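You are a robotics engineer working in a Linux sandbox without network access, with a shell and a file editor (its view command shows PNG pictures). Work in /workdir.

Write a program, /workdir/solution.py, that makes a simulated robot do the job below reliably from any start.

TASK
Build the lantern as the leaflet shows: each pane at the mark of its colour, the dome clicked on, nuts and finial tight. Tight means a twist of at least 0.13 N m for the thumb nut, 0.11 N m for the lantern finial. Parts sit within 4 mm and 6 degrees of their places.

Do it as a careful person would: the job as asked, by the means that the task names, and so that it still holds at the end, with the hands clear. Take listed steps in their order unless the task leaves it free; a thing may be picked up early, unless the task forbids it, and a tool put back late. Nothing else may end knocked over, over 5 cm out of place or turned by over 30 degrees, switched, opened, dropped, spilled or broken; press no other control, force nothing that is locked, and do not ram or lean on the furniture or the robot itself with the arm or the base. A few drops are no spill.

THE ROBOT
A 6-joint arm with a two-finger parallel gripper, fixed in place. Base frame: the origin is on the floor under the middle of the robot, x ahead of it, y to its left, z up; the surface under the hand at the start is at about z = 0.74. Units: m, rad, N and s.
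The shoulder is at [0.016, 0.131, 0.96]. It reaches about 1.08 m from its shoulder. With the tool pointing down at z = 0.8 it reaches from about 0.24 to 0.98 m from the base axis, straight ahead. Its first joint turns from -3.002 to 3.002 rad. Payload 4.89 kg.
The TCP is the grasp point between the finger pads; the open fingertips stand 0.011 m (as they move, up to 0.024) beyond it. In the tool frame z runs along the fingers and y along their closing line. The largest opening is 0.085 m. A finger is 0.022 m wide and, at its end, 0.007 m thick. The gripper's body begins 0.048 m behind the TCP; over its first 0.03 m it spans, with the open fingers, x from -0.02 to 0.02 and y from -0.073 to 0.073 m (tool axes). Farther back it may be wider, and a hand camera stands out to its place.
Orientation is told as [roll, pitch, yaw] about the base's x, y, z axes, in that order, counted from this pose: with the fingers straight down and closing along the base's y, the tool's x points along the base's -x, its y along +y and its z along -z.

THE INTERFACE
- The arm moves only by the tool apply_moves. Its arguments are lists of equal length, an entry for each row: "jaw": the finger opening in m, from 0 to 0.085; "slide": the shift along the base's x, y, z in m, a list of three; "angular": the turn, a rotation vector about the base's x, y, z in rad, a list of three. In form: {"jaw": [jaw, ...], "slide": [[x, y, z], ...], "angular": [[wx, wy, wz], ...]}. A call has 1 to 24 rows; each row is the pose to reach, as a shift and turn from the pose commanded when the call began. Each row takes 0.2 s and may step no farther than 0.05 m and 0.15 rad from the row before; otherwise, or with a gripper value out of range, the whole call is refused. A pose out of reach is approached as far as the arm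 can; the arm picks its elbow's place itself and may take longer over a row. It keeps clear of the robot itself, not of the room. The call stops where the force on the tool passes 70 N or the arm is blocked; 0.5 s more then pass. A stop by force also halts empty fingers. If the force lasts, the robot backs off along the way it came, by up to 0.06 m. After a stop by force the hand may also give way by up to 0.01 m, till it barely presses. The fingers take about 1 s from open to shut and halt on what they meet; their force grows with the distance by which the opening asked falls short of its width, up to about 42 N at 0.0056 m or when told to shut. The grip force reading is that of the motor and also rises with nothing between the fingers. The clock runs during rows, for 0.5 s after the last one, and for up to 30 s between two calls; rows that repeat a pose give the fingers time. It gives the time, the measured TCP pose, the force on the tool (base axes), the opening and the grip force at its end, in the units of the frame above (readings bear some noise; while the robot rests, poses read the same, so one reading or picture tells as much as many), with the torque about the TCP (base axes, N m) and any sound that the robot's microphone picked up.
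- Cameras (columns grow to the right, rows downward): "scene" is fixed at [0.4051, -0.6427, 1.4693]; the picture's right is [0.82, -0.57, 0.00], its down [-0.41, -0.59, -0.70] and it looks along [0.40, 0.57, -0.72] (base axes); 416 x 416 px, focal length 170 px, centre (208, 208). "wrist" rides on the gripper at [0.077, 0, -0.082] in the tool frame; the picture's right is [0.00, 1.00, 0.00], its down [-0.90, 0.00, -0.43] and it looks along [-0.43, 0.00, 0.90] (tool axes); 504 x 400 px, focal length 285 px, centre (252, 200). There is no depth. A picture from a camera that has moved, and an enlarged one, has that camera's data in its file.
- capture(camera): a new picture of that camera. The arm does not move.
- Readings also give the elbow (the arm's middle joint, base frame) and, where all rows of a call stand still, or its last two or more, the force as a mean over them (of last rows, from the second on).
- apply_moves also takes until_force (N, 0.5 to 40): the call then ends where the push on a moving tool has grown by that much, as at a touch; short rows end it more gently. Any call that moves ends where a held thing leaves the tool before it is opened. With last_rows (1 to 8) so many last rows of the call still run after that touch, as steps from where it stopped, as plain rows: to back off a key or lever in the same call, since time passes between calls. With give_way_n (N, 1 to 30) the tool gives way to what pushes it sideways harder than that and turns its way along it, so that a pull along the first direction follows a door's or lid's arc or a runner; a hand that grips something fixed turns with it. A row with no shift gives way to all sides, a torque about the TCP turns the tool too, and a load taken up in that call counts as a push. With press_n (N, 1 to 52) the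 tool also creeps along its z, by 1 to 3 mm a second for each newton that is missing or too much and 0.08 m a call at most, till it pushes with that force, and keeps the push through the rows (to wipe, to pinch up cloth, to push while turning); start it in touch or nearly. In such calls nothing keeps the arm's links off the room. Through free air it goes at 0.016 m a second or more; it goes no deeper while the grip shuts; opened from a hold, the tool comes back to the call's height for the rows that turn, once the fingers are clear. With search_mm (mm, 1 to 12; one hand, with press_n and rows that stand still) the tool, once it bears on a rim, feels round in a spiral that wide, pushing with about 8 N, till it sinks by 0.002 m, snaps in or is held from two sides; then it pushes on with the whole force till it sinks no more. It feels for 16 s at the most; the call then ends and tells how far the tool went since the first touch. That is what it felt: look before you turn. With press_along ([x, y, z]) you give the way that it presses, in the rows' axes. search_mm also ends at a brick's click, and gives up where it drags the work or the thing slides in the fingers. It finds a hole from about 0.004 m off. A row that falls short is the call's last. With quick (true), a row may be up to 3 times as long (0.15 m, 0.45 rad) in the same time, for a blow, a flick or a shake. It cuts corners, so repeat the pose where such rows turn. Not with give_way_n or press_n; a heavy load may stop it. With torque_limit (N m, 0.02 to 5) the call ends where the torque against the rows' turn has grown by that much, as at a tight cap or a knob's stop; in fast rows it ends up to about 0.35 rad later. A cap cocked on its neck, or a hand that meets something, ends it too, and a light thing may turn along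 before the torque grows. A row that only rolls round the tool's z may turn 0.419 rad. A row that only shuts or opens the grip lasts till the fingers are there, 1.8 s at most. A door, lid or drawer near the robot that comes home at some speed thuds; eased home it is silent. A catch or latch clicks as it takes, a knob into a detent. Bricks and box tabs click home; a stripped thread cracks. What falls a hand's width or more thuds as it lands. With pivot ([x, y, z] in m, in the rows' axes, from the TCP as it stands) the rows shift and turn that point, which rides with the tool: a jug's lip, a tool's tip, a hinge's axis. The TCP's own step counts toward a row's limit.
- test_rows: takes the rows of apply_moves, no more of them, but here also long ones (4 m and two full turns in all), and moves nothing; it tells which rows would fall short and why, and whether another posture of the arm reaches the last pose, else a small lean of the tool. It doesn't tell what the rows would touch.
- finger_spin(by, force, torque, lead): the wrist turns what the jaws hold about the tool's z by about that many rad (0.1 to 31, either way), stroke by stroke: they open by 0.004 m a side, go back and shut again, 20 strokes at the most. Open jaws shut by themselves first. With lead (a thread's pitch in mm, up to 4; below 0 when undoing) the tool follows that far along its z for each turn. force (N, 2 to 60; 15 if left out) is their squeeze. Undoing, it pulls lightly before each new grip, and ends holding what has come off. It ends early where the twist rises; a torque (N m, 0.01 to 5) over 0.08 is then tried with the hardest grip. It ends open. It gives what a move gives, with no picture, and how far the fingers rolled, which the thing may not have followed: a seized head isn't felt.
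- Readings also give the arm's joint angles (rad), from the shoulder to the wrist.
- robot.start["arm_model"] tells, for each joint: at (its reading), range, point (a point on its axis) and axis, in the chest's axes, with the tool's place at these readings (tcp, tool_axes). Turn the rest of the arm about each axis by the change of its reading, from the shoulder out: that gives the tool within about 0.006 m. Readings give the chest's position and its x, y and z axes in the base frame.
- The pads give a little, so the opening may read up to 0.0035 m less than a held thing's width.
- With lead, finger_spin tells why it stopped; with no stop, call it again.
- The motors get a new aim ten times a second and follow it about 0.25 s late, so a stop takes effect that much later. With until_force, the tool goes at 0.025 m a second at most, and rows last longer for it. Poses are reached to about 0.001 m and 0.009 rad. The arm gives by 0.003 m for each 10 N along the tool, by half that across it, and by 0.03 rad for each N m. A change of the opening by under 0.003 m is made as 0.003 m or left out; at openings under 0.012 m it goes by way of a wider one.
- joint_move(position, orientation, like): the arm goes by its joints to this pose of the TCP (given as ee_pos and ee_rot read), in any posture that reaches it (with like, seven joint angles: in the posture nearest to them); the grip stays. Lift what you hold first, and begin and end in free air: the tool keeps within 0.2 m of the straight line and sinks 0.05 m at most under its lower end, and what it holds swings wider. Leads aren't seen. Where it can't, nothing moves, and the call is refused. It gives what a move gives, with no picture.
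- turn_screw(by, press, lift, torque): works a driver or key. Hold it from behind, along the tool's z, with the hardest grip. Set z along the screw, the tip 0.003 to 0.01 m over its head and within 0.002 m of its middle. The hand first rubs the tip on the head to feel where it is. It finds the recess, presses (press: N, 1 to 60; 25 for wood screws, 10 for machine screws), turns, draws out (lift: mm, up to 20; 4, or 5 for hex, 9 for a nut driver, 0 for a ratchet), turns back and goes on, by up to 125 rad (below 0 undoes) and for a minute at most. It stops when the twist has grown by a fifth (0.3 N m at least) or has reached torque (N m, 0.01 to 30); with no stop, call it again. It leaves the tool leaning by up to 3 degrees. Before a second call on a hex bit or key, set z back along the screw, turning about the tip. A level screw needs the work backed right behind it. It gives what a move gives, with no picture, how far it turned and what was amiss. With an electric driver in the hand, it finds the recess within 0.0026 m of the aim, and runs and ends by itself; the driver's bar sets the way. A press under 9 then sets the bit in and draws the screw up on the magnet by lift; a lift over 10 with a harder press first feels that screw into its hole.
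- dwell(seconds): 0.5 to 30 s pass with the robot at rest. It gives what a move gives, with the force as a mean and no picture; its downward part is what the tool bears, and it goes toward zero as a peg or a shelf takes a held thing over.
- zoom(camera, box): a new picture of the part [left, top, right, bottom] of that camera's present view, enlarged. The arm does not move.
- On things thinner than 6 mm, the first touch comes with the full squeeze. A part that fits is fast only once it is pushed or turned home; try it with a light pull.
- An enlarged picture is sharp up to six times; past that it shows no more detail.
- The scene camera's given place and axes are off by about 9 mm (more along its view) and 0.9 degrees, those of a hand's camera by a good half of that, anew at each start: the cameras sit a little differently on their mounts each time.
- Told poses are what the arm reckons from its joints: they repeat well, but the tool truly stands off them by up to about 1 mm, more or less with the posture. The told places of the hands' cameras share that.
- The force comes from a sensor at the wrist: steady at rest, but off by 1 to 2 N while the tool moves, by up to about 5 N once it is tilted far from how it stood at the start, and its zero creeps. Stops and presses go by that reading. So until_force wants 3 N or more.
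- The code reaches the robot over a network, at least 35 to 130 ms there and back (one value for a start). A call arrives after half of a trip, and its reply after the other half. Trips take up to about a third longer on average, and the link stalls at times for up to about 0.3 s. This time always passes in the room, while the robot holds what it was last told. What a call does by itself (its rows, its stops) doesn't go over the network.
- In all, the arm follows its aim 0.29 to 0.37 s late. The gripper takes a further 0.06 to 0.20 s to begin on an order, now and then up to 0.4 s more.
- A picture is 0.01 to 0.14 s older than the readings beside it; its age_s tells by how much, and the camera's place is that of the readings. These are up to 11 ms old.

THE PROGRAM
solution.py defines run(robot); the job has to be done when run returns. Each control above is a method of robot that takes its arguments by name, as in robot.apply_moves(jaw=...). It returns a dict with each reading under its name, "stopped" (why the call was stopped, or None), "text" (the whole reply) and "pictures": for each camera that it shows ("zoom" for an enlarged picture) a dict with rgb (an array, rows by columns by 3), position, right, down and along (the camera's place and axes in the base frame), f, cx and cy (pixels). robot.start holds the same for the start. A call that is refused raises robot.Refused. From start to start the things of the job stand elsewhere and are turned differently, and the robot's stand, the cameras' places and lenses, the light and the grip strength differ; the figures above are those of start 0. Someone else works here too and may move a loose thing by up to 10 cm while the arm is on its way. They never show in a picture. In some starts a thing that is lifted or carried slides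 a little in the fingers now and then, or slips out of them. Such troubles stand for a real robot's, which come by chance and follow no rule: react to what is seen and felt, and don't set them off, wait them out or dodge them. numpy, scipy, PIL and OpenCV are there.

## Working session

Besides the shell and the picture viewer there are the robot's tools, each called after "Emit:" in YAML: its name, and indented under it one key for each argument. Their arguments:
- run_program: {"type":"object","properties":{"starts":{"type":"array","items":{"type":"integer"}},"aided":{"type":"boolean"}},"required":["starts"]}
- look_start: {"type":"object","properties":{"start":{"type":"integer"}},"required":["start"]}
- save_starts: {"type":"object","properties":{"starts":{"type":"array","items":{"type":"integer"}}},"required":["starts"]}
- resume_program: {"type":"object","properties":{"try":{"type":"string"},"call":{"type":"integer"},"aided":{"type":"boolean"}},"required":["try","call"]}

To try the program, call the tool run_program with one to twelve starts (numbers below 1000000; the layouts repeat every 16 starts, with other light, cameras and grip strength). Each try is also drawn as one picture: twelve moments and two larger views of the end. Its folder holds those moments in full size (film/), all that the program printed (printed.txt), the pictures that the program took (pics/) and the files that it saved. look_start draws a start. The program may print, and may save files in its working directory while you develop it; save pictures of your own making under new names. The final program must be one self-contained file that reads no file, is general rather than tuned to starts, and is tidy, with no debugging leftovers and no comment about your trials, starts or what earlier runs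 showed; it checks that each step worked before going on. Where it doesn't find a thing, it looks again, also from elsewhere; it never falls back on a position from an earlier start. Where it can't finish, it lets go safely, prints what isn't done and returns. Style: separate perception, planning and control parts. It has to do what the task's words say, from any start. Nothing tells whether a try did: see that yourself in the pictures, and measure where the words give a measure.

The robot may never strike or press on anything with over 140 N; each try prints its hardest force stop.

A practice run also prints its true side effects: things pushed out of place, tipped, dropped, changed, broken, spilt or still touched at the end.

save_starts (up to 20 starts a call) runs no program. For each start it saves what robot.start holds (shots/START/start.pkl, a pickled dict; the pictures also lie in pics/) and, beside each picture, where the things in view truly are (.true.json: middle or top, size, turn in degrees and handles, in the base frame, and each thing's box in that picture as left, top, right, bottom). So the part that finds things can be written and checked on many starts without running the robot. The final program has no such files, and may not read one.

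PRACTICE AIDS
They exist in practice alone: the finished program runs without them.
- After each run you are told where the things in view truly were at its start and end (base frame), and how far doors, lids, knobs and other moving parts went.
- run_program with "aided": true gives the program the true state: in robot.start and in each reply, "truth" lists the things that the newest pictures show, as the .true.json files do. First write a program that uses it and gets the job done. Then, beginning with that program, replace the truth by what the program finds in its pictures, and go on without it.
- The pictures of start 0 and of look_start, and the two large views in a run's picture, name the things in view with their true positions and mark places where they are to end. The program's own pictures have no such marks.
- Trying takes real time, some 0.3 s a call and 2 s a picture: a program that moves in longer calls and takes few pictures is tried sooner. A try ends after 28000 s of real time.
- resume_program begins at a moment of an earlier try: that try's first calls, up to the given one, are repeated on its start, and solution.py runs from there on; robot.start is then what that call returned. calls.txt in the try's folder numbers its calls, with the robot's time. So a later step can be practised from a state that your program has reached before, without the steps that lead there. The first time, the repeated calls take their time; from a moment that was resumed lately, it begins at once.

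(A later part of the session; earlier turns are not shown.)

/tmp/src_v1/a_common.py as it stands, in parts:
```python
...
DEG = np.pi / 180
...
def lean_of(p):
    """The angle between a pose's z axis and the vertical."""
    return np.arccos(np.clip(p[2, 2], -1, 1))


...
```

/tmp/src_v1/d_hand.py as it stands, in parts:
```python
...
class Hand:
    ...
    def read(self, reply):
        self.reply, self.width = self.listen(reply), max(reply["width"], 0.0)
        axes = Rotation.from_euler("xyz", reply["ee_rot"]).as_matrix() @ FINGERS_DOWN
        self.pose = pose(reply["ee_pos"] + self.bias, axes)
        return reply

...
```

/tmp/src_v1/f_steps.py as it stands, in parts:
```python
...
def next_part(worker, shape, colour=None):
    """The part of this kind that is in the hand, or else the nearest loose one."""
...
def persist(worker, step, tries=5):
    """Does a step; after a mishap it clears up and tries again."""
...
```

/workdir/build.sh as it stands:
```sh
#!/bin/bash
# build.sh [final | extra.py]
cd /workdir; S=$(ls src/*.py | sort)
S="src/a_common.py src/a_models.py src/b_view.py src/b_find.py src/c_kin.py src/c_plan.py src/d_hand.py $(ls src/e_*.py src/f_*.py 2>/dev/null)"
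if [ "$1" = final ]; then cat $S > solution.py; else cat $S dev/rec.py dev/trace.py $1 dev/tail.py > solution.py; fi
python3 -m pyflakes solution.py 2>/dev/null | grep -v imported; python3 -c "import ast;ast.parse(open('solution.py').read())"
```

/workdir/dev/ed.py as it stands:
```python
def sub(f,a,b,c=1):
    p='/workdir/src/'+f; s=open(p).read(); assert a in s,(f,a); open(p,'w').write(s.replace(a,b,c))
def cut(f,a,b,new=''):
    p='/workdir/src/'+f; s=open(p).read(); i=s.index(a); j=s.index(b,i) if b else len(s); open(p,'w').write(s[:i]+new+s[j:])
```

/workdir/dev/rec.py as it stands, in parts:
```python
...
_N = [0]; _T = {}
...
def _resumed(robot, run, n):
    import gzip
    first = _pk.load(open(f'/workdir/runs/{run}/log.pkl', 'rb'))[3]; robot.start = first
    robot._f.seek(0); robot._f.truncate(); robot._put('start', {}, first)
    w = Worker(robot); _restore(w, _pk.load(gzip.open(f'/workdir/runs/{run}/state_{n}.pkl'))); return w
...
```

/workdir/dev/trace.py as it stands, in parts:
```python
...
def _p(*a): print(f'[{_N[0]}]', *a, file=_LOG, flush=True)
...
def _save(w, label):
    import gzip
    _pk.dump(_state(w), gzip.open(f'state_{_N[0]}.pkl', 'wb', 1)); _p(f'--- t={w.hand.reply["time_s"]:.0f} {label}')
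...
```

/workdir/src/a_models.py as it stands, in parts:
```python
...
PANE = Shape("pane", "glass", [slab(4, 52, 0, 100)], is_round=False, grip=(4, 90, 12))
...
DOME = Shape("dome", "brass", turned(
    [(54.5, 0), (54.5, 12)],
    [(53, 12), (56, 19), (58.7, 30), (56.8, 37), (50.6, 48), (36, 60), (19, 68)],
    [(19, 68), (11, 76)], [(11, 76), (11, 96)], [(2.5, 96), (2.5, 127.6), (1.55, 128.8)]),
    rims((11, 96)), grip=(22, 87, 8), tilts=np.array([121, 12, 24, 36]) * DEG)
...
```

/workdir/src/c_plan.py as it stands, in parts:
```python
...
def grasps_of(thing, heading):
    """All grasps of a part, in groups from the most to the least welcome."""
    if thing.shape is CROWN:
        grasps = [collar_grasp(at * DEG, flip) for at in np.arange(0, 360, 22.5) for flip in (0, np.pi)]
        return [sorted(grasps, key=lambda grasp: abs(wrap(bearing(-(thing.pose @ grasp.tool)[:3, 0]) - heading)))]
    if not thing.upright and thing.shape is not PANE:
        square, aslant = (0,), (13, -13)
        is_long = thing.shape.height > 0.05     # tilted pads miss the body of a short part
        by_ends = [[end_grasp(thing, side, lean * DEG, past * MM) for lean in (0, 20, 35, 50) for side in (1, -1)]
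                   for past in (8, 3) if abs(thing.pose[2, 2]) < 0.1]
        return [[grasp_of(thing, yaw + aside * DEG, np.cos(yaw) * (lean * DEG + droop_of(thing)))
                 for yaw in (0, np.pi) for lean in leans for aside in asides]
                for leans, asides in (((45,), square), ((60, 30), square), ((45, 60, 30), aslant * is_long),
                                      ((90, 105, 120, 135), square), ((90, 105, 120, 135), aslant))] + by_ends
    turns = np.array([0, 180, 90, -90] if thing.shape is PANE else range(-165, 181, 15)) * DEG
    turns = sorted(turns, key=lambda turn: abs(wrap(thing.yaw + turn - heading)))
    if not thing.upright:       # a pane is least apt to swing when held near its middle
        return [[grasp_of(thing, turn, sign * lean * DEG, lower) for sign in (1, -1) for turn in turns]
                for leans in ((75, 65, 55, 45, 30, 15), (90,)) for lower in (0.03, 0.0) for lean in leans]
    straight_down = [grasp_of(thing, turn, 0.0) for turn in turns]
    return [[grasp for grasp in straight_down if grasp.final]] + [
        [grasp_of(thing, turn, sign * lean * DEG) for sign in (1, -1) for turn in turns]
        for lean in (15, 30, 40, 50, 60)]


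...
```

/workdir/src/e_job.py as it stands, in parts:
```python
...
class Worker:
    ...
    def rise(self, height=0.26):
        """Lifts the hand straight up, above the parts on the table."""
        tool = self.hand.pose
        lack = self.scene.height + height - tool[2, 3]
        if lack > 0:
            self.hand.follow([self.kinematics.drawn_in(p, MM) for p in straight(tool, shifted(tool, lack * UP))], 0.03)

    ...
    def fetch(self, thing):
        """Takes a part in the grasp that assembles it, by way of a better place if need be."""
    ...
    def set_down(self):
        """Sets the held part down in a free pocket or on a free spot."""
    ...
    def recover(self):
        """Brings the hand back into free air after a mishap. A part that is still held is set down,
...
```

```bash
cd /workdir && sed -n 291,600p src/e_job.py; cat src/f_steps.py
```

```text
        rack = thing.seat if thing.shape is PANE else None
        shift = rack_slide(self.kinematics, self.scene, thing) if rack and rack not in self.slid else None
        if shift is not None:
            self.slide(rack, shift)
        elif thing.shape is PANE and not thing.upright:
            thing.pose = thing.pose @ PANE_END_FOR_END
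        else:
            self.sight(thing, None, 0.012)

    def draw_out(self, thing):
        """Rests the fingertips on a small part or pane that is wedged in, and draws it into the open."""
        hand = self.hand
        is_loose = thing.shape in SMALL_PARTS + (PANE,) and not thing.seat
        stroke = choose_stroke(self.obstacles(thing), thing) if is_loose else None
        if stroke is None:
            raise Trouble(f"no grasp reaches the {thing}")
        tool, shift = stroke
        hand.set_jaw(0.0)
        self.travel(shifted(tool, 0.02 * UP))
        hand.settle(shifted(tool, 8 * MM * UP))
        if hand.feel(shifted(tool, -6 * MM * UP), step=0.8 * MM):
            hand.feel(shifted(hand.pose, shift), 15.0, 3 * MM)
        hand.go(shifted(hand.pose, 0.03 * UP), 0.012)
        self.search(thing)

    def held_points(self):
        return transform(self.hand.pose @ self.scene.hold, self.scene.held.shape.vertices)

    def is_holding(self):
        return self.scene.held is not None and self.hand.width > 0.5 * self.grasp.width

    def check_hold(self, lifted=True):
        """Measures how the held part sits in the fingers."""
        scene = self.scene
        if not self.is_holding():
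            raise Trouble(f"the {scene.held} slipped out of the fingers")
        if scene.held.shape is not PANE or self.grasp.by_edges:     # seen edge on, a pane tells little
            view = self.look(self.held_points())
            fit = fit_in_hand(view, scene.held.shape, scene.hold, lifted)
            if fit.share > 0.5 and fit.count > 30:
                scene.hold = inverse(view.tool) @ fit.pose

    def fetch(self, thing):
        """Takes a part in the grasp that assembles it, by way of a better place if need be."""
        for _ in range(4):
            if self.scene.held is None:
                self.pick_up(thing)
            if self.grasp.final:
                return
            self.set_down()
        raise Trouble(f"the {thing} cannot be taken from above")

    # ---------------------------------------------------------------- placing

    def resting_place(self, thing, hold, grasp):
        """Where the part, so held, can be set down to be taken anew: (pose, seat), or None."""
        scene, obstacles = self.scene, self.obstacles(thing)
        if thing.shape is PANE and can_stand_up(thing, grasp):
            pockets = [(pocket_pose(rack, index), rack) for rack in scene.all(RACK)
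                       for index in range(len(RACK_POCKETS))]
            for at, rack in sorted(pockets, key=lambda p: abs(self.kinematics.polar(p[0][:3, 3])[0] - 0.6)):
                if scene.is_vacant(rack, at) and self.kinematics.is_near(at[:3, 3]):
                    target = choose_placing(obstacles, spun(at, 2), hold, grasp.opening, 0.07)
                    if target is not None:
                        return target, rack
            return None
        spots = free_spots(self.kinematics, scene, thing.position, thing.shape.radius)
        for spot in islice(filter(partial(is_open_above, obstacles), spots), 3):
            for targets in ways_to_rest(obstacles, thing, grasp, spot):
                target = choose_placing(obstacles, targets, hold, grasp.opening, 0.03)
                if target is not None:
                    return target, None
        return None

    def set_down(self):
        """Sets the held part down in a free pocket or on a free spot."""
        scene, thing = self.scene, self.scene.held
        place = self.resting_place(thing, scene.hold, self.grasp)
        if place is None:
            raise Trouble(f"there is no room to set the {thing} down")
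        target, rack = place
        if rack:
            target = self.insert(rack, target, RACK_HEIGHT - RACK_FLOOR, 0.012)
        else:
            self.travel(shifted(target, 0.02 * UP) @ inverse(scene.hold))
            self.check_hold()
            self.lower(target, 0.012)
        self.let_go(rack)
        rights_itself = not rack and lean_of(target) < 45 * DEG
        thing.pose = pose(np.r_[target[:2, 3], scene.height]) if rights_itself else target

    def line_up(self, seat, target, rise):
        """Brings the held part to rise above the target, which belongs to seat. Returns the
        target as it is after a last look."""
        scene = self.scene
        local = inverse(seat.pose) @ target

        def above(more=0.0):
            return shifted(seat.pose @ local, (rise + more) * UP) @ inverse(scene.hold)

        for _ in range(4):
            if self.hides_its_place():
                yaw = bearing(-above()[:3, 0])
                view = self.observe(seat.vertices, 0.3, [(yaw + turn, 0.0) for turn in TURNS], scene.things)
            else:
                self.travel(self.kinematics.drawn_in(above(0.012), MM))
                view = self.look(surround(seat, 6 * MM))
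            if self.sight(seat, view, 6 * MM):
                self.travel(above())
                self.check_hold()
                return seat.pose @ local
        raise Trouble(f"the {seat} does not stay put")

    def lower(self, target, rise, force=4.0):
        """Lowers the held part from rise above the target till it rests; returns how high it stays."""
        hand = self.hand
        tool = target @ inverse(self.scene.hold)
        hand.settle(shifted(tool, rise * UP))
        if rise < 0.012 or not hand.feel(shifted(tool, 4 * MM * UP), force + 2, 3 * MM):
            hand.feel(shifted(tool, -OVERRUN * UP), force, 0.8 * MM)
        return hand.pose[2, 3] - tool[2, 3]

    def feel_for_opening(self, target, height):
        """For a held part that bears on a rim at that height: a pane is tried to both sides along the
        pads, any other part in a spiral. Returns how high the part stays."""
        hand, scene, hold = self.hand, self.scene, self.scene.hold
        if scene.held.shape is not PANE:
            hand.press(8, search_mm=4)
            found = (hand.pose @ hold)[:3, 3]
            return self.lower(pose(np.r_[found[:2], target[2, 3]], target[:3, :3]), found[2] - target[2, 3])
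        step = np.array([1.5, 0, 0] if self.grasp.by_edges else [0, 3.5, 0]) * MM
        for count in (1, -1, 2, -2, 3, -3):
            hand.go(shifted(hand.pose, 5 * MM * UP))
            scene.hold = hold @ pose(count * step)
            reached = self.lower(target, height + 5 * MM)
            if reached < height - 8 * MM:
                return reached
        scene.hold = hold
        return height

    def is_held_back(self, lift):
        """Lifts the held part with a light pull; returns whether it is fast."""
        return self.hand.feel(shifted(self.hand.pose, lift * UP), 7.0, 3 * MM)

    def insert(self, seat, target, depth, slack):
        """Lowers the held part into or onto seat, which it meets depth above the target. It is in
        if it comes to rest less than slack above the target, or works the dome's catch. Returns
        the target as last seen."""
        catch = self.hand.catch
        for attempt in range(3):
            target = self.line_up(seat, target, depth + 0.012)
            height = self.lower(target, depth + 5 * MM)
            if attempt == 1 and height > max(slack, depth - 4 * MM):
                height = self.feel_for_opening(target, height)
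            if MM - OVERRUN < height < slack or self.hand.catch != catch:
                return target
            is_fast = self.is_held_back(depth + 0.012 - height) or self.hand.catch != catch
            if is_fast and seat.shape is STUD:      # the thread has taken it
                return target
            if height < 0 or attempt:
                local = inverse(seat.pose) @ target
                self.sight(seat.root, None, 0.012)
                target = seat.pose @ local
        raise Trouble(f"the {self.scene.held} does not go in")

    def release_opening(self):
        return min(self.hand.width + 0.014, self.grasp.opening)

    def let_go(self, seat):
        hand, scene = self.hand, self.scene
        thing = scene.held
        thing.pose, thing.seat, scene.held = hand.pose @ scene.hold, seat, None
        hand.set_jaw(self.release_opening())
        top = (thing.vertices @ -hand.pose[:3, 2]).max() + hand.pose[:3, 3] @ hand.pose[:3, 2]
        hand.go(drawn_back(hand.pose, top + fingertip_depth(hand.jaw) + 0.015), 0.02)

    def place(self, seat, targets, depth, slack=2 * MM):
        """Puts the held part at the best of these equivalent poses."""
        target = choose_placing(self.obstacles(), targets, self.scene.hold, self.release_opening(), depth + 0.012)
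        if target is None:
            raise Trouble(f"the place of the {self.scene.held} is out of reach")
        self.insert(seat, target, depth, slack)

    def click_dome(self):
        """Presses on the dome, or on what it carries; returns whether its catch snapped shut."""
        hand = self.hand
        hand.set_jaw(0.0)
        for force in (30, 35, 40):
            if hand.catch != "snap":
                hand.press(force)
            if hand.catch == "snap":
                return True
            hand.go(shifted(hand.pose, 5 * MM * UP), 2 * MM)
            hand.feel(shifted(hand.pose, -0.01 * UP))
        return False

    def tighten(self, stud, torque):
        """Screws the held part down. One that binds early or never takes is taken off again.
        A thread that takes with a jerk may open the dome's catch, which is then shut anew."""
        hand, part, total = self.hand, self.scene.held, 0.0
        for _ in range(7):
            if hand.catch == "pop" and not self.click_dome():
                self.let_go(stud)
                raise Impasse("the dome has come off its click")
            rolled, is_tight = hand.spin(1, torque)
            total += rolled
            if is_tight and hand.catch != "pop" or not self.is_holding():
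                break
        if not is_tight or total < LEAST_TURN:
            self.unscrew(stud, 1.5 * torque)
            raise Trouble(f"the {part} does not screw down")

    def unscrew(self, stud, torque):
        for _ in range(3):
            self.hand.spin(-1, torque)
            self.hand.set_jaw(0.0)
            if not self.is_held_back(0.015):
                return
        self.let_go(stud)
        raise Impasse("a thread has jammed")

    def confirm(self, thing, place):
        """Looks whether a part that was let go is at its place."""
        scene = self.scene
        thing.pose = place
        if thing.shape is not PANE and scene.shows(thing, self.look(surround(thing, 8 * MM))):
            return
        if not any(scene.shows(thing, view) for view in self.side_views(thing)):
            thing.seat = None
            self.search(thing)
            raise Trouble(f"the {thing} is not at its place")

    # ---------------------------------------------------------------- mishaps

    def find_dropped(self):
        """Finds the part that slipped out: where it was taken from, or else below the hand."""
        scene = self.scene
        thing, left_at = scene.held, self.hand.pose @ scene.hold
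        scene.held = None
        self.rise()
        if np.linalg.norm((left_at[:3, 3] - thing.position)[:2]) < 0.03:
            thing.seat = self.taken_from
            if any(scene.shows(thing, view) for view in self.side_views(thing)):
                return
        thing.pose, thing.seat = pose(np.r_[left_at[:2, 3], scene.height]), None
        self.search(thing)

    def recover(self):
        """Brings the hand back into free air after a mishap. A part that is still held is set down,
        to be taken afresh."""
        if self.scene.held is None:
            if self.hand.jaw == 0 and self.hand.width > 2 * MM:
                self.hand.set_jaw(min(self.hand.width + 0.01, 0.085))
        elif not self.is_holding():
            self.find_dropped()
        elif self.resting_place(self.scene.held, self.scene.hold, self.grasp):
            self.rise()
            self.set_down()
        self.rise()

    def lay_down(self):
        """Lowers the held part onto a free spot, however it is turned, and lets go."""
        hand, points = self.hand, self.held_points()
        spot = free_spots(self.kinematics, self.scene, hand.pose[:3, 3], self.scene.held.shape.radius)[0]
        lowest = np.r_[points.mean(axis=0)[:2], points[:, 2].min()]
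        self.travel(shifted(hand.pose, spot + 0.03 * UP - lowest))
        hand.feel(shifted(hand.pose, -0.05 * UP))
        self.let_go(None)

    def retire(self):
        """Lets go of what is still held and lifts the hand clear, as far as that can be done."""
        def put_away():
            if self.is_holding():
                self.rise()
                self.lay_down()

        for action in (self.recover, put_away, partial(self.rise, 0.42)):
            try:
                action()
            except (Trouble, self.robot.Refused) as error:
                print(f"While clearing away: {error}.")


# ======================================================================
# The job
# ======================================================================

NUT_TORQUE, FINIAL_TORQUE = 0.2, 0.17
PANE_ORDER = ((3, 2, 1, 0), (7, 6, 5, 4))      # the sides of the leaflet's two steps
THREAD_ENTRY = 4.3 * MM     # how far a nut slips over the tip of its stud before it is turned


def next_part(worker, shape, colour=None):
    """The part of this kind that is in the hand, or else the nearest loose one."""
    scene = worker.scene
    for looked in (False, True):
        loose = [t for t in scene.all(shape) if t.colour == colour and t.root is not scene.cage]
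        if loose:
            return min(loose, key=lambda t: (t is not scene.held, worker.kinematics.polar(t.position)[0]))
        if not looked:
            worker.rise()
            worker.take_stock(worker.survey())
    raise Trouble(f"no {shape.name} is to be seen")


def on_axis(seat, height):
    return seat.pose @ pose(height * UP)


def bring_cage_near(worker):
    for _ in range(3):
        shift = cage_slide(worker.kinematics, worker.scene)
        if shift is None:
            return
        worker.slide(worker.scene.cage, shift)
    raise Trouble("the cage does not slide into reach")


def fit_holder(worker):
    cage, holder = worker.scene.cage, next_part(worker, HOLDER)
    worker.fetch(holder)
    worker.place(cage, spun(on_axis(cage, FLOOR_HEIGHT)), SOCKET_DEPTH)
    worker.let_go(cage)
    worker.confirm(holder, on_axis(cage, FLOOR_HEIGHT))


def fit_candle(worker):
    cage, candle = worker.scene.cage, next_part(worker, CANDLE)
    worker.fetch(candle)
    worker.place(cage, spun(on_axis(cage, FLOOR_HEIGHT + CUP_FLOOR)), HOLDER.height - CUP_FLOOR)
    worker.let_go(cage)
    worker.confirm(candle, on_axis(cage, FLOOR_HEIGHT + CUP_FLOOR))


def fit_pane(worker, sides):
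    """Fits a pane on the first of these sides that lacks one. Panes that are out of easy reach go
    last, the nearest first: they are taken anew from a pocket that another one has left."""
    def rank(side):
        point = panes[side].position
        return panes[side] is not scene.held, 0 if kinematics.is_near(point) else kinematics.polar(point)[0]

    scene, cage, kinematics = worker.scene, worker.scene.cage, worker.kinematics
    panes = {side: next_part(worker, PANE, SIDE_COLOURS[side]) for side in sides
             if scene.is_vacant(cage, slot_pose(cage, side))}
    side = min(panes, key=rank)
    worker.fetch(panes[side])
    worker.place(cage, spun(slot_pose(cage, side), 2), POST_HEIGHT - FLOOR_HEIGHT, 0.012)
    worker.let_go(cage)
    worker.confirm(panes[side], slot_pose(cage, side))


def fit_crown_on(worker):
    cage, crown = worker.scene.cage, next_part(worker, CROWN)
    worker.fetch(crown)
    worker.place(cage, spun(on_axis(cage, POST_HEIGHT), 4), STUD_HEIGHT - POST_HEIGHT)
    worker.let_go(cage)
    worker.confirm(crown, on_axis(cage, POST_HEIGHT))


def screw_on(worker, shape, stud, seat_height, torque):
    part = next_part(worker, shape)
    worker.fetch(part)
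    worker.place(stud, spun(on_axis(stud, STUD.height - THREAD_ENTRY)), THREAD_ENTRY + MM, 2.7 * MM)
    worker.tighten(stud, torque)
    worker.let_go(stud)
    worker.confirm(part, on_axis(stud, seat_height))


def fit_nut(worker, index):
    scene = worker.scene
    stud = [thing for thing in scene.on(scene.cage) if thing.shape is STUD][index]
    screw_on(worker, NUT, stud, STUD.height - (STUD_HEIGHT - POST_HEIGHT - CROWN_PLATE), NUT_TORQUE)


def fit_dome(worker):
    scene = worker.scene
    crown, dome = scene.all(CROWN)[0], next_part(worker, DOME)
    worker.fetch(dome)
    worker.place(crown, spun(on_axis(crown, CROWN_PLATE)), CROWN.height - CROWN_PLATE, 6 * MM)
    if not worker.click_dome() and not worker.is_held_back(0.02):
        raise Trouble("the dome does not click on")
    worker.let_go(crown)
    worker.confirm(dome, on_axis(crown, CROWN_PLATE))
    scene.things.append(Thing(STUD, on_axis(dome, DOME.height - STUD.height), seat=dome))


def fit_bead(worker):
    scene = worker.scene
    rod, bead = scene.on(scene.all(DOME)[0])[0], next_part(worker, BEAD)
    worker.fetch(bead)
    worker.place(rod, spun(rod.pose), STUD.height)
    worker.let_go(rod)
    worker.confirm(bead, rod.pose)


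def fit_finial(worker):
    scene = worker.scene
    screw_on(worker, FINIAL, scene.on(scene.all(DOME)[0])[0], BEAD.height, FINIAL_TORQUE)


STEPS = ([("cage", bring_cage_near), ("candle holder", fit_holder), ("candle", fit_candle)]
         + [(f"pane {k + 1}", partial(fit_pane, sides=PANE_ORDER[k // 4])) for k in range(len(SIDE_COLOURS))]
         + [("crown", fit_crown_on)]
         + [(f"thumb nut {index + 1}", partial(fit_nut, index=index)) for index in range(len(STUDS))]
         + [("dome", fit_dome), ("bead", fit_bead), ("finial", fit_finial)])


def persist(worker, step, tries=5):
    """Does a step; after a mishap it clears up and tries again."""
    for attempt in range(1, tries + 1):
        try:
            if attempt > 1:
                worker.recover()
            return step(worker)
        except (Trouble, worker.robot.Refused):
            if attempt == tries:
                raise


def build(worker, steps):
    """Does the steps, taking each off the list once it is done."""
    while steps:
        persist(worker, steps[0][1])
        steps.pop(0)
    worker.rise(0.42)


def run(robot):
    worker, steps = Worker(robot), list(STEPS)
    try:
        persist(worker, Worker.get_bearings, 3)
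        build(worker, steps)
    except Exception as error:
        print(f"Stopped: {error}. Not done: {', '.join(name for name, _ in steps) or 'lifting the hand clear'}.")
        worker.retire()
```

```bash
cd /workdir && cat dev/rec.py dev/tail.py dev/tr.sh dev/nospin.py; ls runs | tail -30; ls runs/052_start118 runs/052_start120; df -h /workdir | tail -1
```

```text
import pickle as _pk, time as _tm, os as _os, traceback as _tb
np.set_printoptions(precision=4, suppress=True, linewidth=170)
_N = [0]; _T = {}
class _Rec:
    def __init__(s, robot):
        s._r = robot; s.start = robot.start; s.Refused = robot.Refused
        s._f = open('log.pkl', 'wb'); s._put('start', {}, robot.start)
    def _put(s, name, kw, r):
        _pk.dump((_N[0], name, kw, r), s._f); s._f.flush()
        if r.get('truth'): _T['now'] = r['truth']; _T.setdefault('all', {}).update({(t['name'], tuple(t['centre'])): t for t in r['truth']})
    def __getattr__(s, name):
        fn = getattr(s._r, name)
        def call(**kw):
            r = fn(**kw); _N[0] += 1; s._put(name, kw, r); return r
        return call
_SH = {s.name: s for s in (LEAFLET, STUD, CAGE, CROWN, RACK, PANE, HOLDER, CANDLE, NUT, BEAD, FINIAL, DOME)}
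def _state(w):
    sc = w.scene; ix = lambda t: None if t is None else sc.things.index(t)
    fl = None if sc.floor is None else dict(sc.floor.__dict__)
    return dict(things=[(t.shape.name, t.pose, t.colour, ix(t.seat)) for t in sc.things], held=ix(sc.held), hold=sc.hold,
                height=sc.height, floor=fl, camera=dict(w.camera.__dict__), bias=w.hand.bias, jaw=w.hand.jaw, catch=w.hand.catch, reply=w.hand.reply, n=_N[0], grasp=w.grasp and dict(w.grasp.__dict__))
def _restore(w, d):
    sc = w.scene; sc.things = [Thing(_SH[n], p, c) for n, p, c, _ in d['things']]
    for t, e in zip(sc.things, d['things']): t.seat = None if e[3] is None else sc.things[e[3]]
    sc.held = None if d['held'] is None else sc.things[d['held']]; sc.hold = d['hold']; sc.height = d['height']
    sc.floor = FloorMap([], sc.height); sc.floor.__dict__.update(d['floor'] or {}); w.camera.__dict__.update(d['camera'])
    for k in ('walls', 'leaflet', 'top', 'inside', 'covered'): sc.floor.__dict__.pop(k, None)
    w.grasp = d.get('grasp') and Grasp(**{k: v for k, v in d['grasp'].items() if k != 'play'})
    w.hand.catch = d.get('catch'); w.hand.bias = d['bias']; w.hand.jaw = d['jaw']; w.hand.read(d['reply']); _N[0] = d['n']
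def _save(w, label):
    import gzip
    _pk.dump(_state(w), gzip.open(f'state_{_N[0]}.pkl', 'wb', 1)); print(f'--- [{_N[0]}] t={w.hand.reply["time_s"]:.0f} {label}')
def _resumed(robot, run, n):
    import gzip
    first = _pk.load(open(f'/workdir/runs/{run}/log.pkl', 'rb'))[3]; robot.start = first
    robot._f.seek(0); robot._f.truncate(); robot._put('start', {}, first)
    w = Worker(robot); _restore(w, _pk.load(gzip.open(f'/workdir/runs/{run}/state_{n}.pkl'))); return w
def _wrap(cls, name, before=None, after=None):
    holder = cls if cls is not None else None
    fn = getattr(cls, name) if cls is not None else globals()[name]
    def f(*a, **k):
        if before: before(*a, **k)
        r = fn(*a, **k)
        if after: after(r, *a, **k)
        return r
    setattr(cls, name, f) if cls is not None else globals().__setitem__(name, f)
_run = run
def run(robot):
    try: _run(_Rec(robot)); _p('END')
    except Exception: _p(''.join(l for l in _tb.format_exc().splitlines(True) if not l.startswith('    '))[-700:]); print('exception')
#!/bin/bash
# short trace of the last batch: tr.sh [pattern] [run prefix]
cd /workdir/runs; P=${2:-$(ls | tail -1 | cut -d_ -f1)}
for d in ${P}*; do echo "== $d: $(grep -- '---' $d/trace.txt | tail -1)"; grep -E "${1:-TROUBLE|END|Error|stop:|False|heard  [^s]|WRONG|SEARCH|found|DRAG|KIT [01]|lean [1-9].*w [^2]}" $d/trace.txt | cut -c1-170 | grep -v 'spin False' | head -${3:-25}; done

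def _no_spin(self, stud, torque):
    if self.hand.catch == "pop": _p('POPPED; clicked again:', self.click_dome())
Worker.tighten = _no_spin
_confirm = Worker.confirm
Worker.confirm = lambda w, thing, place: None if thing.shape in (NUT, FINIAL) else _confirm(w, thing, place)
041_start82
041_start84
041_start86
041_start88
041_start90
041_start93
041_start94
042_start93
043_start93
044_start93
045_start93
046_start93
047_start93
048_start93
049_start101
049_start103
049_start105
049_start107
049_start108
049_start111
049_start96
049_start99
050_start96
051_start96
052_start112
052_start113
052_start114
052_start116
052_start118
052_start120
runs/052_start118:
calls.txt
film
film.png
fits.pkl
log.pkl
pics
printed.txt
solution.py
state_0.pkl
state_114.pkl
state_124.pkl
state_136.pkl
state_157.pkl
state_167.pkl
state_184.pkl
state_221.pkl
state_248.pkl
state_269.pkl
state_310.pkl
state_336.pkl
state_357.pkl
state_413.pkl
state_422.pkl
state_443.pkl
state_482.pkl
state_493.pkl
state_509.pkl
state_56.pkl
state_611.pkl
state_612.pkl
state_622.pkl
state_639.pkl
state_65.pkl
state_76.pkl
trace.txt

runs/052_start120:
calls.txt
film
film.png
fits.pkl
log.pkl
pics
printed.txt
solution.py
state_0.pkl
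state_116.pkl
state_152.pkl
state_177.pkl
state_194.pkl
state_236.pkl
state_246.pkl
state_262.pkl
state_273.pkl
state_275.pkl
state_325.pkl
state_342.pkl
state_380.pkl
state_390.pkl
state_407.pkl
state_447.pkl
state_475.pkl
state_49.pkl
state_515.pkl
state_60.pkl
state_611.pkl
state_612.pkl
state_623.pkl
state_640.pkl
state_68.pkl
state_88.pkl
state_99.pkl
trace.txt
/dev/vda        252G  8.0G   74G  10% /
```

```bash
cd /workdir && tail -25 runs/052_start118/trace.txt; echo; tail -22 runs/052_start120/trace.txt; cat dev/replay.py
```

```text
[612] --- t=1089 []
[612]   grasp crown [0.63  0.137 0.74 ] lean 0 w 5
[615]   refit crown [0.8 0.1 0. ] r[0. 0. 0.] 0.97 689
[621]   hold crown [-0.4  0.1  0.5] r[ 0.4  0.  -0.2] 0.98 439 w5.3
[621]      true-held [ 0.5  0.5 -0.1] tilt 0 yaw 0.3
[622] --- t=1106 drop crown
[629]   refit crown [-4.3  0.3  0. ] r[ 0.   0.  -1.2] 0.15 109
[629]   shows crown False
[631]   refit crown [-4.4  4.   0. ] r[ 0.  0. -0.] 0.17 119
[631]   shows crown False
[631]   SEARCH crown
[639]   found crown [0.613 0.145 0.74 ] upright True
[639]   DROPPED crown moved [-18.5   8.1   0. ] lean 0
[639] --- t=1141 again
[639] --- t=1141 []
[639]   grasp crown [0.613 0.145 0.74 ] lean 0 w 5
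[642]   refit crown [0.6 0.  0. ] r[0.  0.  0.1] 0.97 684
[649]   hold crown [-0.5  0.1 -0.3] r[ 0.3  0.3 -0.2] 0.97 437 w5.3
[649]      true-held [1.  0.2 0. ] tilt 0 yaw -0.3
[650]   TRUEHELD [([0.612, 0.147, 0.764], 1)]
[652]   hold crown [0.1 0.2 0.6] r[-0.7  0.1  0. ] 0.99 443 w5.3
[652]      true-held [ 0.4  0.6 -0.2] tilt 1 yaw -0.0
[656]   lower 3.4 [-1.4  0.6 -3.5]
[659] RECOVERED crown
[659] END

[622]   hold crown [-0.5 -0.6  0.4] r[-0.  -0.1 -0.9] 0.99 521 w5.1
[622]      true-held [ 1.4  1.4 -0.2] tilt 0 yaw -0.4
[623] --- t=1085 drop crown
[630]   refit crown [-0.9 -5.6  0. ] r[0.  0.  1.3] 0.93 698
[630]   shows crown False
[632]   refit crown [-0.7 -5.3  0. ] r[0.  0.  1.3] 0.98 726
[632]   shows crown False
[632]   SEARCH crown
[640]   found crown [0.716 0.063 0.74 ] upright True
[640]   DROPPED crown moved [-0.7 -5.6  0. ] lean 0
[640] --- t=1120 again
[640] --- t=1120 []
[640]   grasp crown [0.716 0.063 0.74 ] lean 0 w 5
[643]   refit crown [ 0.4 -0.1  0. ] r[0. 0. 0.] 0.97 661
[649]   hold crown [-0.5 -0.6  0.6] r[-0.1  0.  -0.1] 0.98 518 w5.1
[649]      true-held [1.7 0.8 0. ] tilt 0 yaw -0.3
[650]   TRUEHELD [([0.715, 0.064, 0.765], 1)]
[652]   hold crown [-0.1 -0.   0.4] r[-0.3  0.  -0.1] 0.99 524 w5.1
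[652]      true-held [1.4 0.7 0.3] tilt 0 yaw 0.1
[656]   lower 3.4 [ 0.1 -0.7 -2.1]
[659] RECOVERED crown
[659] END
import pickle,sys,time,glob,os
exec(''.join(open('/workdir/src/'+f).read() for f in os.environ.get('SRC','a_common.py a_models.py b_view.py b_find.py c_kin.py c_plan.py d_hand.py').split()))
np.set_printoptions(precision=4,suppress=True,linewidth=170)
def readlog(run):
    out=[];f=open(f'/workdir/runs/{run}/log.pkl','rb')
    while True:
        try: out.append(pickle.load(f))
        except Exception: return out
def getviews(log,cam):
    V=[];w=0.085
    for n,name,kw,r in log:
        if name=='note': continue
        w=r.get('width',w)
        if name in('capture','zoom') and kw['camera']=='wrist':
            v=View(r['pictures']['zoom' if name=='zoom' else 'wrist'],cam,w);v.n=n;v.name=name;V.append(v)
    return V
def truths(log):
    T={}
    for n,name,kw,r in log:
        if name=='note': continue
        for t in r.get('truth') or []: T[(t['name'],tuple(t['centre']))]=t
    return list(T.values())
def draw(view,edges,sc=1,reach=3,gamma=1.3):
    im=(255*(view.rgb/255.)**(1/gamma)).astype(np.uint8);im=cv2.resize(im,None,fx=sc,fy=sc,interpolation=cv2.INTER_CUBIC)
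    for e in edges:
        if e.view is not view or not len(e.points): continue
        px,ok=e.measure(reach);ex=view.project(e.points)
        for p,o,x in zip(px,ok,ex):
            cv2.circle(im,tuple((x*sc-.5).round().astype(int).tolist()),1,(255,255,255) if o else (255,0,255),-1)
            if o and np.linalg.norm(p-x)>1.2: cv2.circle(im,tuple((p*sc-.5).round().astype(int).tolist()),1,(255,0,0),-1)
    return im
def show(ims,cols,name='v'):
    H=max(i.shape[0] for i in ims);W=max(i.shape[1] for i in ims)
    ims=[np.pad(i,((0,H-i.shape[0]),(0,W-i.shape[1]),(0,0))) for i in ims]
    while len(ims)%cols: ims.append(ims[0]*0)
    cv2.imwrite(f'/workdir/dev/{name}.png',np.vstack([np.hstack(ims[i:i+cols]) for i in range(0,len(ims),cols)])[:,:,::-1])
import gzip
SH={s.name:s for s in (LEAFLET,STUD,CAGE,CROWN,RACK,PANE,HOLDER,CANDLE,NUT,BEAD,FINIAL,DOME)}
def state(run,n=None):
    fs=sorted(glob.glob(f'/workdir/runs/{run}/state_*.pkl'),key=lambda f:int(f.split('_')[-1][:-4]))
    if n is not None: fs=[f for f in fs if int(f.split('_')[-1][:-4])<=n][-1:]
    d=pickle.load(gzip.open(fs[0]));cam=Camera();cam.__dict__.update(d['camera']);sc=Scene(d['height'])
    sc.things=[Thing(SH[n],p,c) for n,p,c,_ in d['things']]
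    for t,e in zip(sc.things,d['things']): t.seat=None if e[3] is None else sc.things[e[3]]
    sc.held=None if d['held'] is None else sc.things[d['held']];sc.hold=d['hold']
    sc.floor=FloorMap([],sc.height);sc.floor.__dict__.update(d['floor'])
    return cam,sc
def floorim(floor,things):
    im=np.zeros(floor.bare.shape+(3,),np.uint8);im[floor.bare]=(40,70,130);im[floor.covered]=(200,160,40);im[(floor.shown>0)&~floor.bare&~floor.covered]=80
    for s in [s for f in things for s in f.solids]:
        if len(s): cv2.polylines(im,[cv2.convexHull(floor.cells(s)[:,::-1].astype(np.int32))],True,(255,0,0))
    c=np.clip(floor.cells(floor.walls),0,len(im)-1);im[c[:,0],c[:,1]]=255
    return im[400:890,250:830][::-1,::-1].copy()
```

```bash
cd /workdir && cat > dev/x11.py <<'EOF'
import zlib as _z
def _true_near(th):
    key = {'candle': 'short candle'}.get(th.shape.name, th.shape.name)
    c = [t for t in _T.get('now', []) if t['name'].endswith(key)]
    return [(t['centre'], t['tilt']) for t in sorted(c, key=lambda t: np.linalg.norm(t['centre'] - th.middle))[:1]]
def run(robot):
    now = robot.start
    name, n, call = ('052_start118', 493, 497) if now['ee_pos'][1] > 0 else ('052_start120', 475, 479)
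    w = _resumed(robot, name, n); w.hand.jaw = 0.0; w.hand.read(now); _N[0] = call
    t = w.scene.held
    try: w.recover()
    except Trouble: pass
    _p('  DROPPED', t, t.middle, 'lean', round(lean_of(t.pose) / DEG), _true_near(t)); _save(w, 'again')
    def again(w):
        u = t if t in w.scene.things else next_part(w, DOME); w.fetch(u); _p('  TRUEHELD', _true_near(u)); w.set_down(); w.rise()
    persist(w, again, 4); _p('RECOVERED')
EOF
./build.sh dev/x11.py; sed -n '490,499p' runs/052_start118/calls.txt | cut -c1-150; sed -n '473,481p' runs/052_start120/calls.txt | cut -c1-150
```

```text
490 890.9 s apply_moves
491 892.7 s apply_moves
492 892.8 s zoom
493 894.6 s apply_moves
494 896.8 s apply_moves
495 898.2 s apply_moves
496 899.8 s apply_moves
497 901.5 s apply_moves
498 903.1 s apply_moves
499 906.5 s apply_moves
473 849.6 s apply_moves
474 849.7 s zoom
475 851.5 s apply_moves
476 853.5 s apply_moves
477 854.8 s apply_moves
478 856.4 s apply_moves
479 858.0 s apply_moves
480 859.5 s apply_moves
481 863.0 s apply_moves
```

Emit:
resume_program:
  try: "052_start118"
  call: 497
  aided: true

```text
start 118: the program ran to its end; ended at 958 s after 26 calls; force stops 0; side effects: none; picture: runs/053_start118/film.png
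truly, at the start (base frame, m): lantern cage middle [0.52, 0.344, 0.807], turned -174.0 degrees; lantern pane middle [0.502, 0.742, 0.798], turned -13.0 degrees; lantern pane middle [0.486, 0.672, 0.798], turned -13.0 degrees; lantern pane middle [0.469, 0.602, 0.798], turned -13.0 degrees; lantern pane middle [0.453, 0.531, 0.798], turned -13.0 degrees; lantern pane middle [0.66, 0.777, 0.798], turned -8.0 degrees; lantern pane middle [0.65, 0.705, 0.798], turned -8.0 degrees; lantern pane middle [0.639, 0.634, 0.798], turned -8.0 degrees; lantern pane middle [0.629, 0.563, 0.798], turned -8.0 degrees; candle holder middle [0.767, 0.527, 0.774], turned -44.0 degrees; short candle middle [0.864, 0.432, 0.769], turned 18.0 degrees; lantern crown middle [0.631, 0.137, 0.75], turned -88.0 degrees; lantern bead middle [0.793, -0.004, 0.752], turned -42.0 degrees; thumb nut middle [0.468, 0.1, 0.751], turned -39.0 degrees; thumb nut middle [0.665, -0.071, 0.751], turned -36.0 degrees; thumb nut middle [0.671, 0.0, 0.751], turned 39.0 degrees
truly, at the end (base frame, m): lantern cage middle [0.52, 0.344, 0.807], turned -174.0 degrees; lantern pane middle [0.502, 0.742, 0.798], turned -13.0 degrees; lantern pane middle [0.486, 0.672, 0.798], turned -13.0 degrees; lantern pane middle [0.469, 0.602, 0.798], turned -13.0 degrees; lantern pane middle [0.453, 0.531, 0.798], turned -13.0 degrees; lantern pane middle [0.66, 0.777, 0.798], turned -8.0 degrees; lantern pane middle [0.65, 0.705, 0.798], turned -8.0 degrees; lantern pane middle [0.639, 0.634, 0.798], turned -8.0 degrees; lantern pane middle [0.629, 0.563, 0.798], turned -8.0 degrees; candle holder middle [0.739, 0.317, 0.774], turned 61.0 degrees; short candle middle [0.508, -0.04, 0.769], turned -11.0 degrees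; lantern crown middle [0.631, 0.137, 0.75], turned -88.0 degrees; lantern bead middle [0.784, -0.194, 0.752], turned -8.0 degrees; thumb nut middle [0.407, 0.2, 0.751], turned 134.0 degrees; thumb nut middle [0.665, -0.071, 0.751], turned -36.0 degrees; thumb nut middle [0.671, 0.0, 0.751], turned 39.0 degrees
exception
```

```bash
cd /workdir && cat runs/053_start118/trace.txt | cut -c1-200; cat dev/t39.py dev/t_show.py
```

```text
[500]   refit dome [2.8 2.  0. ] r[0. 0. 0.] 0.05 14
[500]   shows dome False
[502]   refit dome [-0.6 -0.7  0. ] r[0. 0. 0.] 0.05 14
[502]   shows dome False
[502]   SEARCH dome
[523]   found dome [0.887 0.18  0.763] upright False
[523]   DROPPED dome [0.8626 0.1694 0.8213] lean 24 []
[523] --- t=958 again
[523] --- t=958 []
[523] Traceback (most recent call last):
  File "solution.py", line 2784, in run
  File "solution.py", line 2781, in run
  File "solution.py", line 2704, in f
  File "solution.py", line 2638, in persist
  File "solution.py", line 2780, in again
  File "solution.py", line 2271, in fetch
  File "solution.py", line 2201, in pick_up
  File "solution.py", line 2172, in reach_for
  File "solution.py", line 2163, in find_grasp
  File "solution.py", line 2201, in <lambda>
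  File "solution.py", line 2704, in f
  File "solution.py", line 1717, in choose_grasp
  File "solution.py", line 1675, in grasps_of
TypeError: can't multiply sequence by non-int of type 'numpy.bool'

from replay import *
ims=[]
for a in sys.argv[1:]:
    run,ns=a.split(':'); V={v.n:v for v in getviews(readlog(run),Camera())}
    lo,hi=map(int,ns.split('-'))
    for n in V:
        if lo<=n<=hi:
            im=cv2.resize(V[n].rgb,None,fx=.6,fy=.6,interpolation=cv2.INTER_AREA);cv2.putText(im,run[-3:]+':'+str(n),(3,12),0,.45,(255,255,255),1);ims.append(im)
show(ims,5)
from replay import *
run=sys.argv[1];log=readlog(run);cam=Camera();V=getviews(log,cam)
sel=eval(sys.argv[2]);sc=float(sys.argv[3]);cols=int(sys.argv[4])
ims=[]
for v in (V[sel] if isinstance(sel,slice) else [v for v in V if v.n in sel]):
    im=cv2.resize(v.rgb.astype(np.uint8),None,fx=sc,fy=sc,interpolation=cv2.INTER_AREA);cv2.putText(im,str(v.n),(3,12),0,.45,(255,255,255),1);ims.append(im)
show(ims,cols);print(len(V))
```

```bash
cd /workdir/dev && python3 - <<'EOF'
from ed import *
sub('c_plan.py','''    if not thing.upright and thing.shape is not PANE:
        square, aslant = (0,), (13, -13)
        is_long = thing.shape.height > 0.05     # tilted pads miss the body of a short part
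''','''    if thing.shape is not PANE and lean_of(thing.pose) > 45 * DEG:
        square, aslant = (0,), (13, -13)
        aslant_if_long = aslant if thing.shape.height > 0.05 else ()    # tilted pads miss a short part's body
''')
sub('c_plan.py','aslant * is_long','aslant_if_long')
sub('c_plan.py','''    if not thing.upright:       # a pane is least apt to swing when held near its middle''','''    if thing.shape is PANE and not thing.upright:       # it is least apt to swing when held near its middle''')
EOF
cd .. && ./build.sh dev/x11.py
```

```text
(no output)
```

Emit:
resume_program:
  try: "052_start118"
  call: 497
  aided: true

```text
start 118: the program ran to its end; ended at 995 s after 45 calls; force stops 0; side effects: none; picture: runs/054_start118/film.png
truly, at the start (base frame, m): lantern cage middle [0.52, 0.344, 0.807], turned -174.0 degrees; lantern pane middle [0.502, 0.742, 0.798], turned -13.0 degrees; lantern pane middle [0.486, 0.672, 0.798], turned -13.0 degrees; lantern pane middle [0.469, 0.602, 0.798], turned -13.0 degrees; lantern pane middle [0.453, 0.531, 0.798], turned -13.0 degrees; lantern pane middle [0.66, 0.777, 0.798], turned -8.0 degrees; lantern pane middle [0.65, 0.705, 0.798], turned -8.0 degrees; lantern pane middle [0.639, 0.634, 0.798], turned -8.0 degrees; lantern pane middle [0.629, 0.563, 0.798], turned -8.0 degrees; candle holder middle [0.767, 0.527, 0.774], turned -44.0 degrees; short candle middle [0.864, 0.432, 0.769], turned 18.0 degrees; lantern crown middle [0.631, 0.137, 0.75], turned -88.0 degrees; lantern bead middle [0.793, -0.004, 0.752], turned -42.0 degrees; thumb nut middle [0.468, 0.1, 0.751], turned -39.0 degrees; thumb nut middle [0.665, -0.071, 0.751], turned -36.0 degrees; thumb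 nut middle [0.671, 0.0, 0.751], turned 39.0 degrees
truly, at the end (base frame, m): lantern cage middle [0.52, 0.344, 0.807], turned -174.0 degrees; lantern pane middle [0.502, 0.742, 0.798], turned -13.0 degrees; lantern pane middle [0.486, 0.672, 0.798], turned -13.0 degrees; lantern pane middle [0.469, 0.602, 0.798], turned -13.0 degrees; lantern pane middle [0.453, 0.531, 0.798], turned -13.0 degrees; lantern pane middle [0.66, 0.777, 0.798], turned -8.0 degrees; lantern pane middle [0.65, 0.705, 0.798], turned -8.0 degrees; lantern pane middle [0.639, 0.634, 0.798], turned -8.0 degrees; lantern pane middle [0.629, 0.563, 0.798], turned -8.0 degrees; candle holder middle [0.739, 0.317, 0.774], turned 61.0 degrees; short candle middle [0.508, -0.04, 0.769], turned -11.0 degrees; lantern crown middle [0.631, 0.137, 0.75], turned -88.0 degrees; lantern bead middle [0.784, -0.194, 0.752], turned -8.0 degrees; thumb nut middle [0.407, 0.2, 0.751], turned 134.0 degrees; thumb nut middle [0.665, -0.071, 0.751], turned -36.0 degrees; thumb nut middle [0.671, 0.0, 0.751], turned 39.0 degrees
```

Emit:
resume_program:
  try: "052_start120"
  call: 479
  aided: true

```text
start 120: the program ran to its end; ended at 975 s after 54 calls; force stops 0; side effects: none; picture: runs/055_start120/film.png
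truly, at the start (base frame, m): lantern cage middle [0.734, 0.321, 0.807], turned -88.0 degrees; lantern pane middle [0.514, 0.372, 0.798], turned -15.0 degrees; candle holder middle [0.879, 0.294, 0.774], turned 83.0 degrees; short candle middle [0.609, 0.219, 0.769], turned -4.0 degrees; lantern crown middle [0.715, 0.069, 0.75], turned -33.0 degrees; lantern bead middle [0.947, 0.153, 0.752], turned 123.0 degrees; thumb nut middle [0.518, -0.077, 0.751], turned 27.0 degrees; thumb nut middle [0.679, -0.105, 0.751], turned 69.0 degrees; thumb nut middle [0.627, -0.103, 0.751], turned 104.0 degrees; thumb nut middle [0.775, -0.192, 0.751], turned 120.0 degrees; lantern dome middle [0.959, 0.02, 0.804], turned -83.0 degrees; lantern finial middle [0.925, -0.084, 0.752], turned 32.0 degrees
truly, at the end (base frame, m): lantern cage middle [0.734, 0.321, 0.807], turned -88.0 degrees; candle holder middle [0.482, 0.155, 0.774], turned 85.0 degrees; short candle middle [0.507, 0.04, 0.769], turned 70.0 degrees; lantern crown middle [0.715, 0.069, 0.75], turned -33.0 degrees; lantern dome middle [0.756, -0.288, 0.775], turned 45.0 degrees; lantern finial middle [0.648, -0.273, 0.758], turned -50.0 degrees
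exception
```

```bash
cd /workdir && cat runs/054_*/trace.txt runs/055_*/trace.txt | cut -c1-200
```

```text
[500]   refit dome [3.  1.8 0. ] r[0. 0. 0.] 0.05 14
[500]   shows dome False
[502]   refit dome [-0.5 -0.8  0. ] r[0. 0. 0.] 0.04 12
[502]   shows dome False
[502]   SEARCH dome
[523]   found dome [0.887 0.18  0.763] upright False
[523]   DROPPED dome [0.8625 0.1696 0.8213] lean 24 [([0.863, 0.17, 0.821], 25)]
[523] --- t=958 again
[523] --- t=958 []
[523]   grasp dome [0.887 0.18  0.763] lean 0 w 22
[526]   refit dome [0.3 0.2 0. ] r[-0.  -0.   1.2] 0.73 159
[533]   hold dome [0.4 0.4 0. ] r[ 0.  -0.4 -0. ] 0.79 217 w22.0
[533]      true-held [-0.2  0.9  0.7] tilt 25 yaw -31.2
[534]   TRUEHELD [([0.862, 0.17, 0.835], 24)]
[536]   hold dome [ 0.  -0.   0.2] r[-0.   0.1 -0. ] 0.79 219 w22.0
[536]      true-held [0.4 0.4 0.2] tilt 1 yaw -34.1
[539]   lower 0.3 [-1.4  0.7 -1.8]
[542] RECOVERED
[542] END
[482]   refit dome [-5.9 -1.2  0. ] r[0. 0. 0.] 0.01 4
[482]   shows dome False
[484]   refit dome [0. 0. 0.] r[0. 0. 0.] 0.00 0
[484]   shows dome False
[484]   SEARCH dome
[491]   STRAYS ['thumb nut']
[507]   found dome [ 0.726 -0.276  0.808] upright False
[507]   DROPPED dome [ 0.7803 -0.2874  0.7757] lean 121 [([0.779, -0.287, 0.775], 121)]
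[507] --- t=921 again
[507] --- t=921 []
[507]   grasp dome [ 0.536 -0.275  0.808] lean 91 w 22
[507]   grasp dome [ 0.536 -0.275  0.808] lean 76 w 22
[507]   grasp dome [ 0.536 -0.275  0.808] lean 76 w 22
[507]   grasp dome [ 0.536 -0.275  0.808] lean 76 w 22
[507]   grasp dome [ 0.726 -0.276  0.808] lean 121 w 22
[510]   refit dome [-0.5 -0.7  0. ] r[-0.   0.   0.3] 0.56 128
[513] TROUBLE the fingers met something on their way to the dome
[514]   grasp dome [ 0.536 -0.275  0.808] lean 91 w 22
[514]   grasp dome [ 0.536 -0.275  0.808] lean 76 w 22
[514]   grasp dome [ 0.536 -0.275  0.808] lean 76 w 22
[514]   grasp dome [ 0.536 -0.275  0.808] lean 76 w 22
[514]   grasp dome [ 0.725 -0.277  0.808] lean 121 w 22
[516]   refit dome [-7.8 -5.5  0. ] r[-0.  -0.   3.2] 0.71 146
[516]   grasp dome [ 0.536 -0.275  0.808] lean 91 w 22
[516]   grasp dome [ 0.536 -0.275  0.808] lean 76 w 22
[516]   grasp dome [ 0.536 -0.275  0.808] lean 76 w 22
[516]   grasp dome [ 0.536 -0.275  0.808] lean 76 w 22
[516]   grasp dome [ 0.718 -0.282  0.808] lean 121 w 22
[518]   refit dome [-0.2 -0.1  0. ] r[ 0.  -0.   0.3] 0.75 174
[521] TROUBLE the fingers met something on their way to the dome
[522]   grasp dome [ 0.536 -0.275  0.808] lean 91 w 22
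[522]   grasp dome [ 0.536 -0.275  0.808] lean 76 w 22
[522]   grasp dome [ 0.536 -0.275  0.808] lean 76 w 22
[522]   grasp dome [ 0.536 -0.275  0.808] lean 76 w 22
[522]   grasp dome [ 0.717 -0.282  0.808] lean 121 w 22
[524]   refit dome [-5.1  0.1  0. ] r[ 0. -0.  0.] 0.71 158
[527] TROUBLE the fingers met something on their way to the dome
[528]   grasp dome [ 0.536 -0.275  0.808] lean 91 w 22
[528]   grasp dome [ 0.536 -0.275  0.808] lean 76 w 22
[528]   grasp dome [ 0.536 -0.275  0.808] lean 76 w 22
[528]   grasp dome [ 0.536 -0.275  0.808] lean 76 w 22
[528]   grasp dome [ 0.712 -0.282  0.808] lean 121 w 22
[530]   refit dome [-5.6  0.4  0. ] r[0.  0.  0.4] 0.71 154
[533] TROUBLE the fingers met something on their way to the dome
[533] Traceback (most recent call last):
  File "solution.py", line 2784, in run
  File "solution.py", line 2781, in run
  File "solution.py", line 2704, in f
  File "solution.py", line 2638, in persist
  File "solution.py", line 2780, in again
  File "solution.py", line 2271, in fetch
  File "solution.py", line 2203, in pick_up
  File "solution.py", line 2704, in f
  File "solution.py", line 2189, in close_on
<run_path>.Trouble: the fingers met something on their way to the dome
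```

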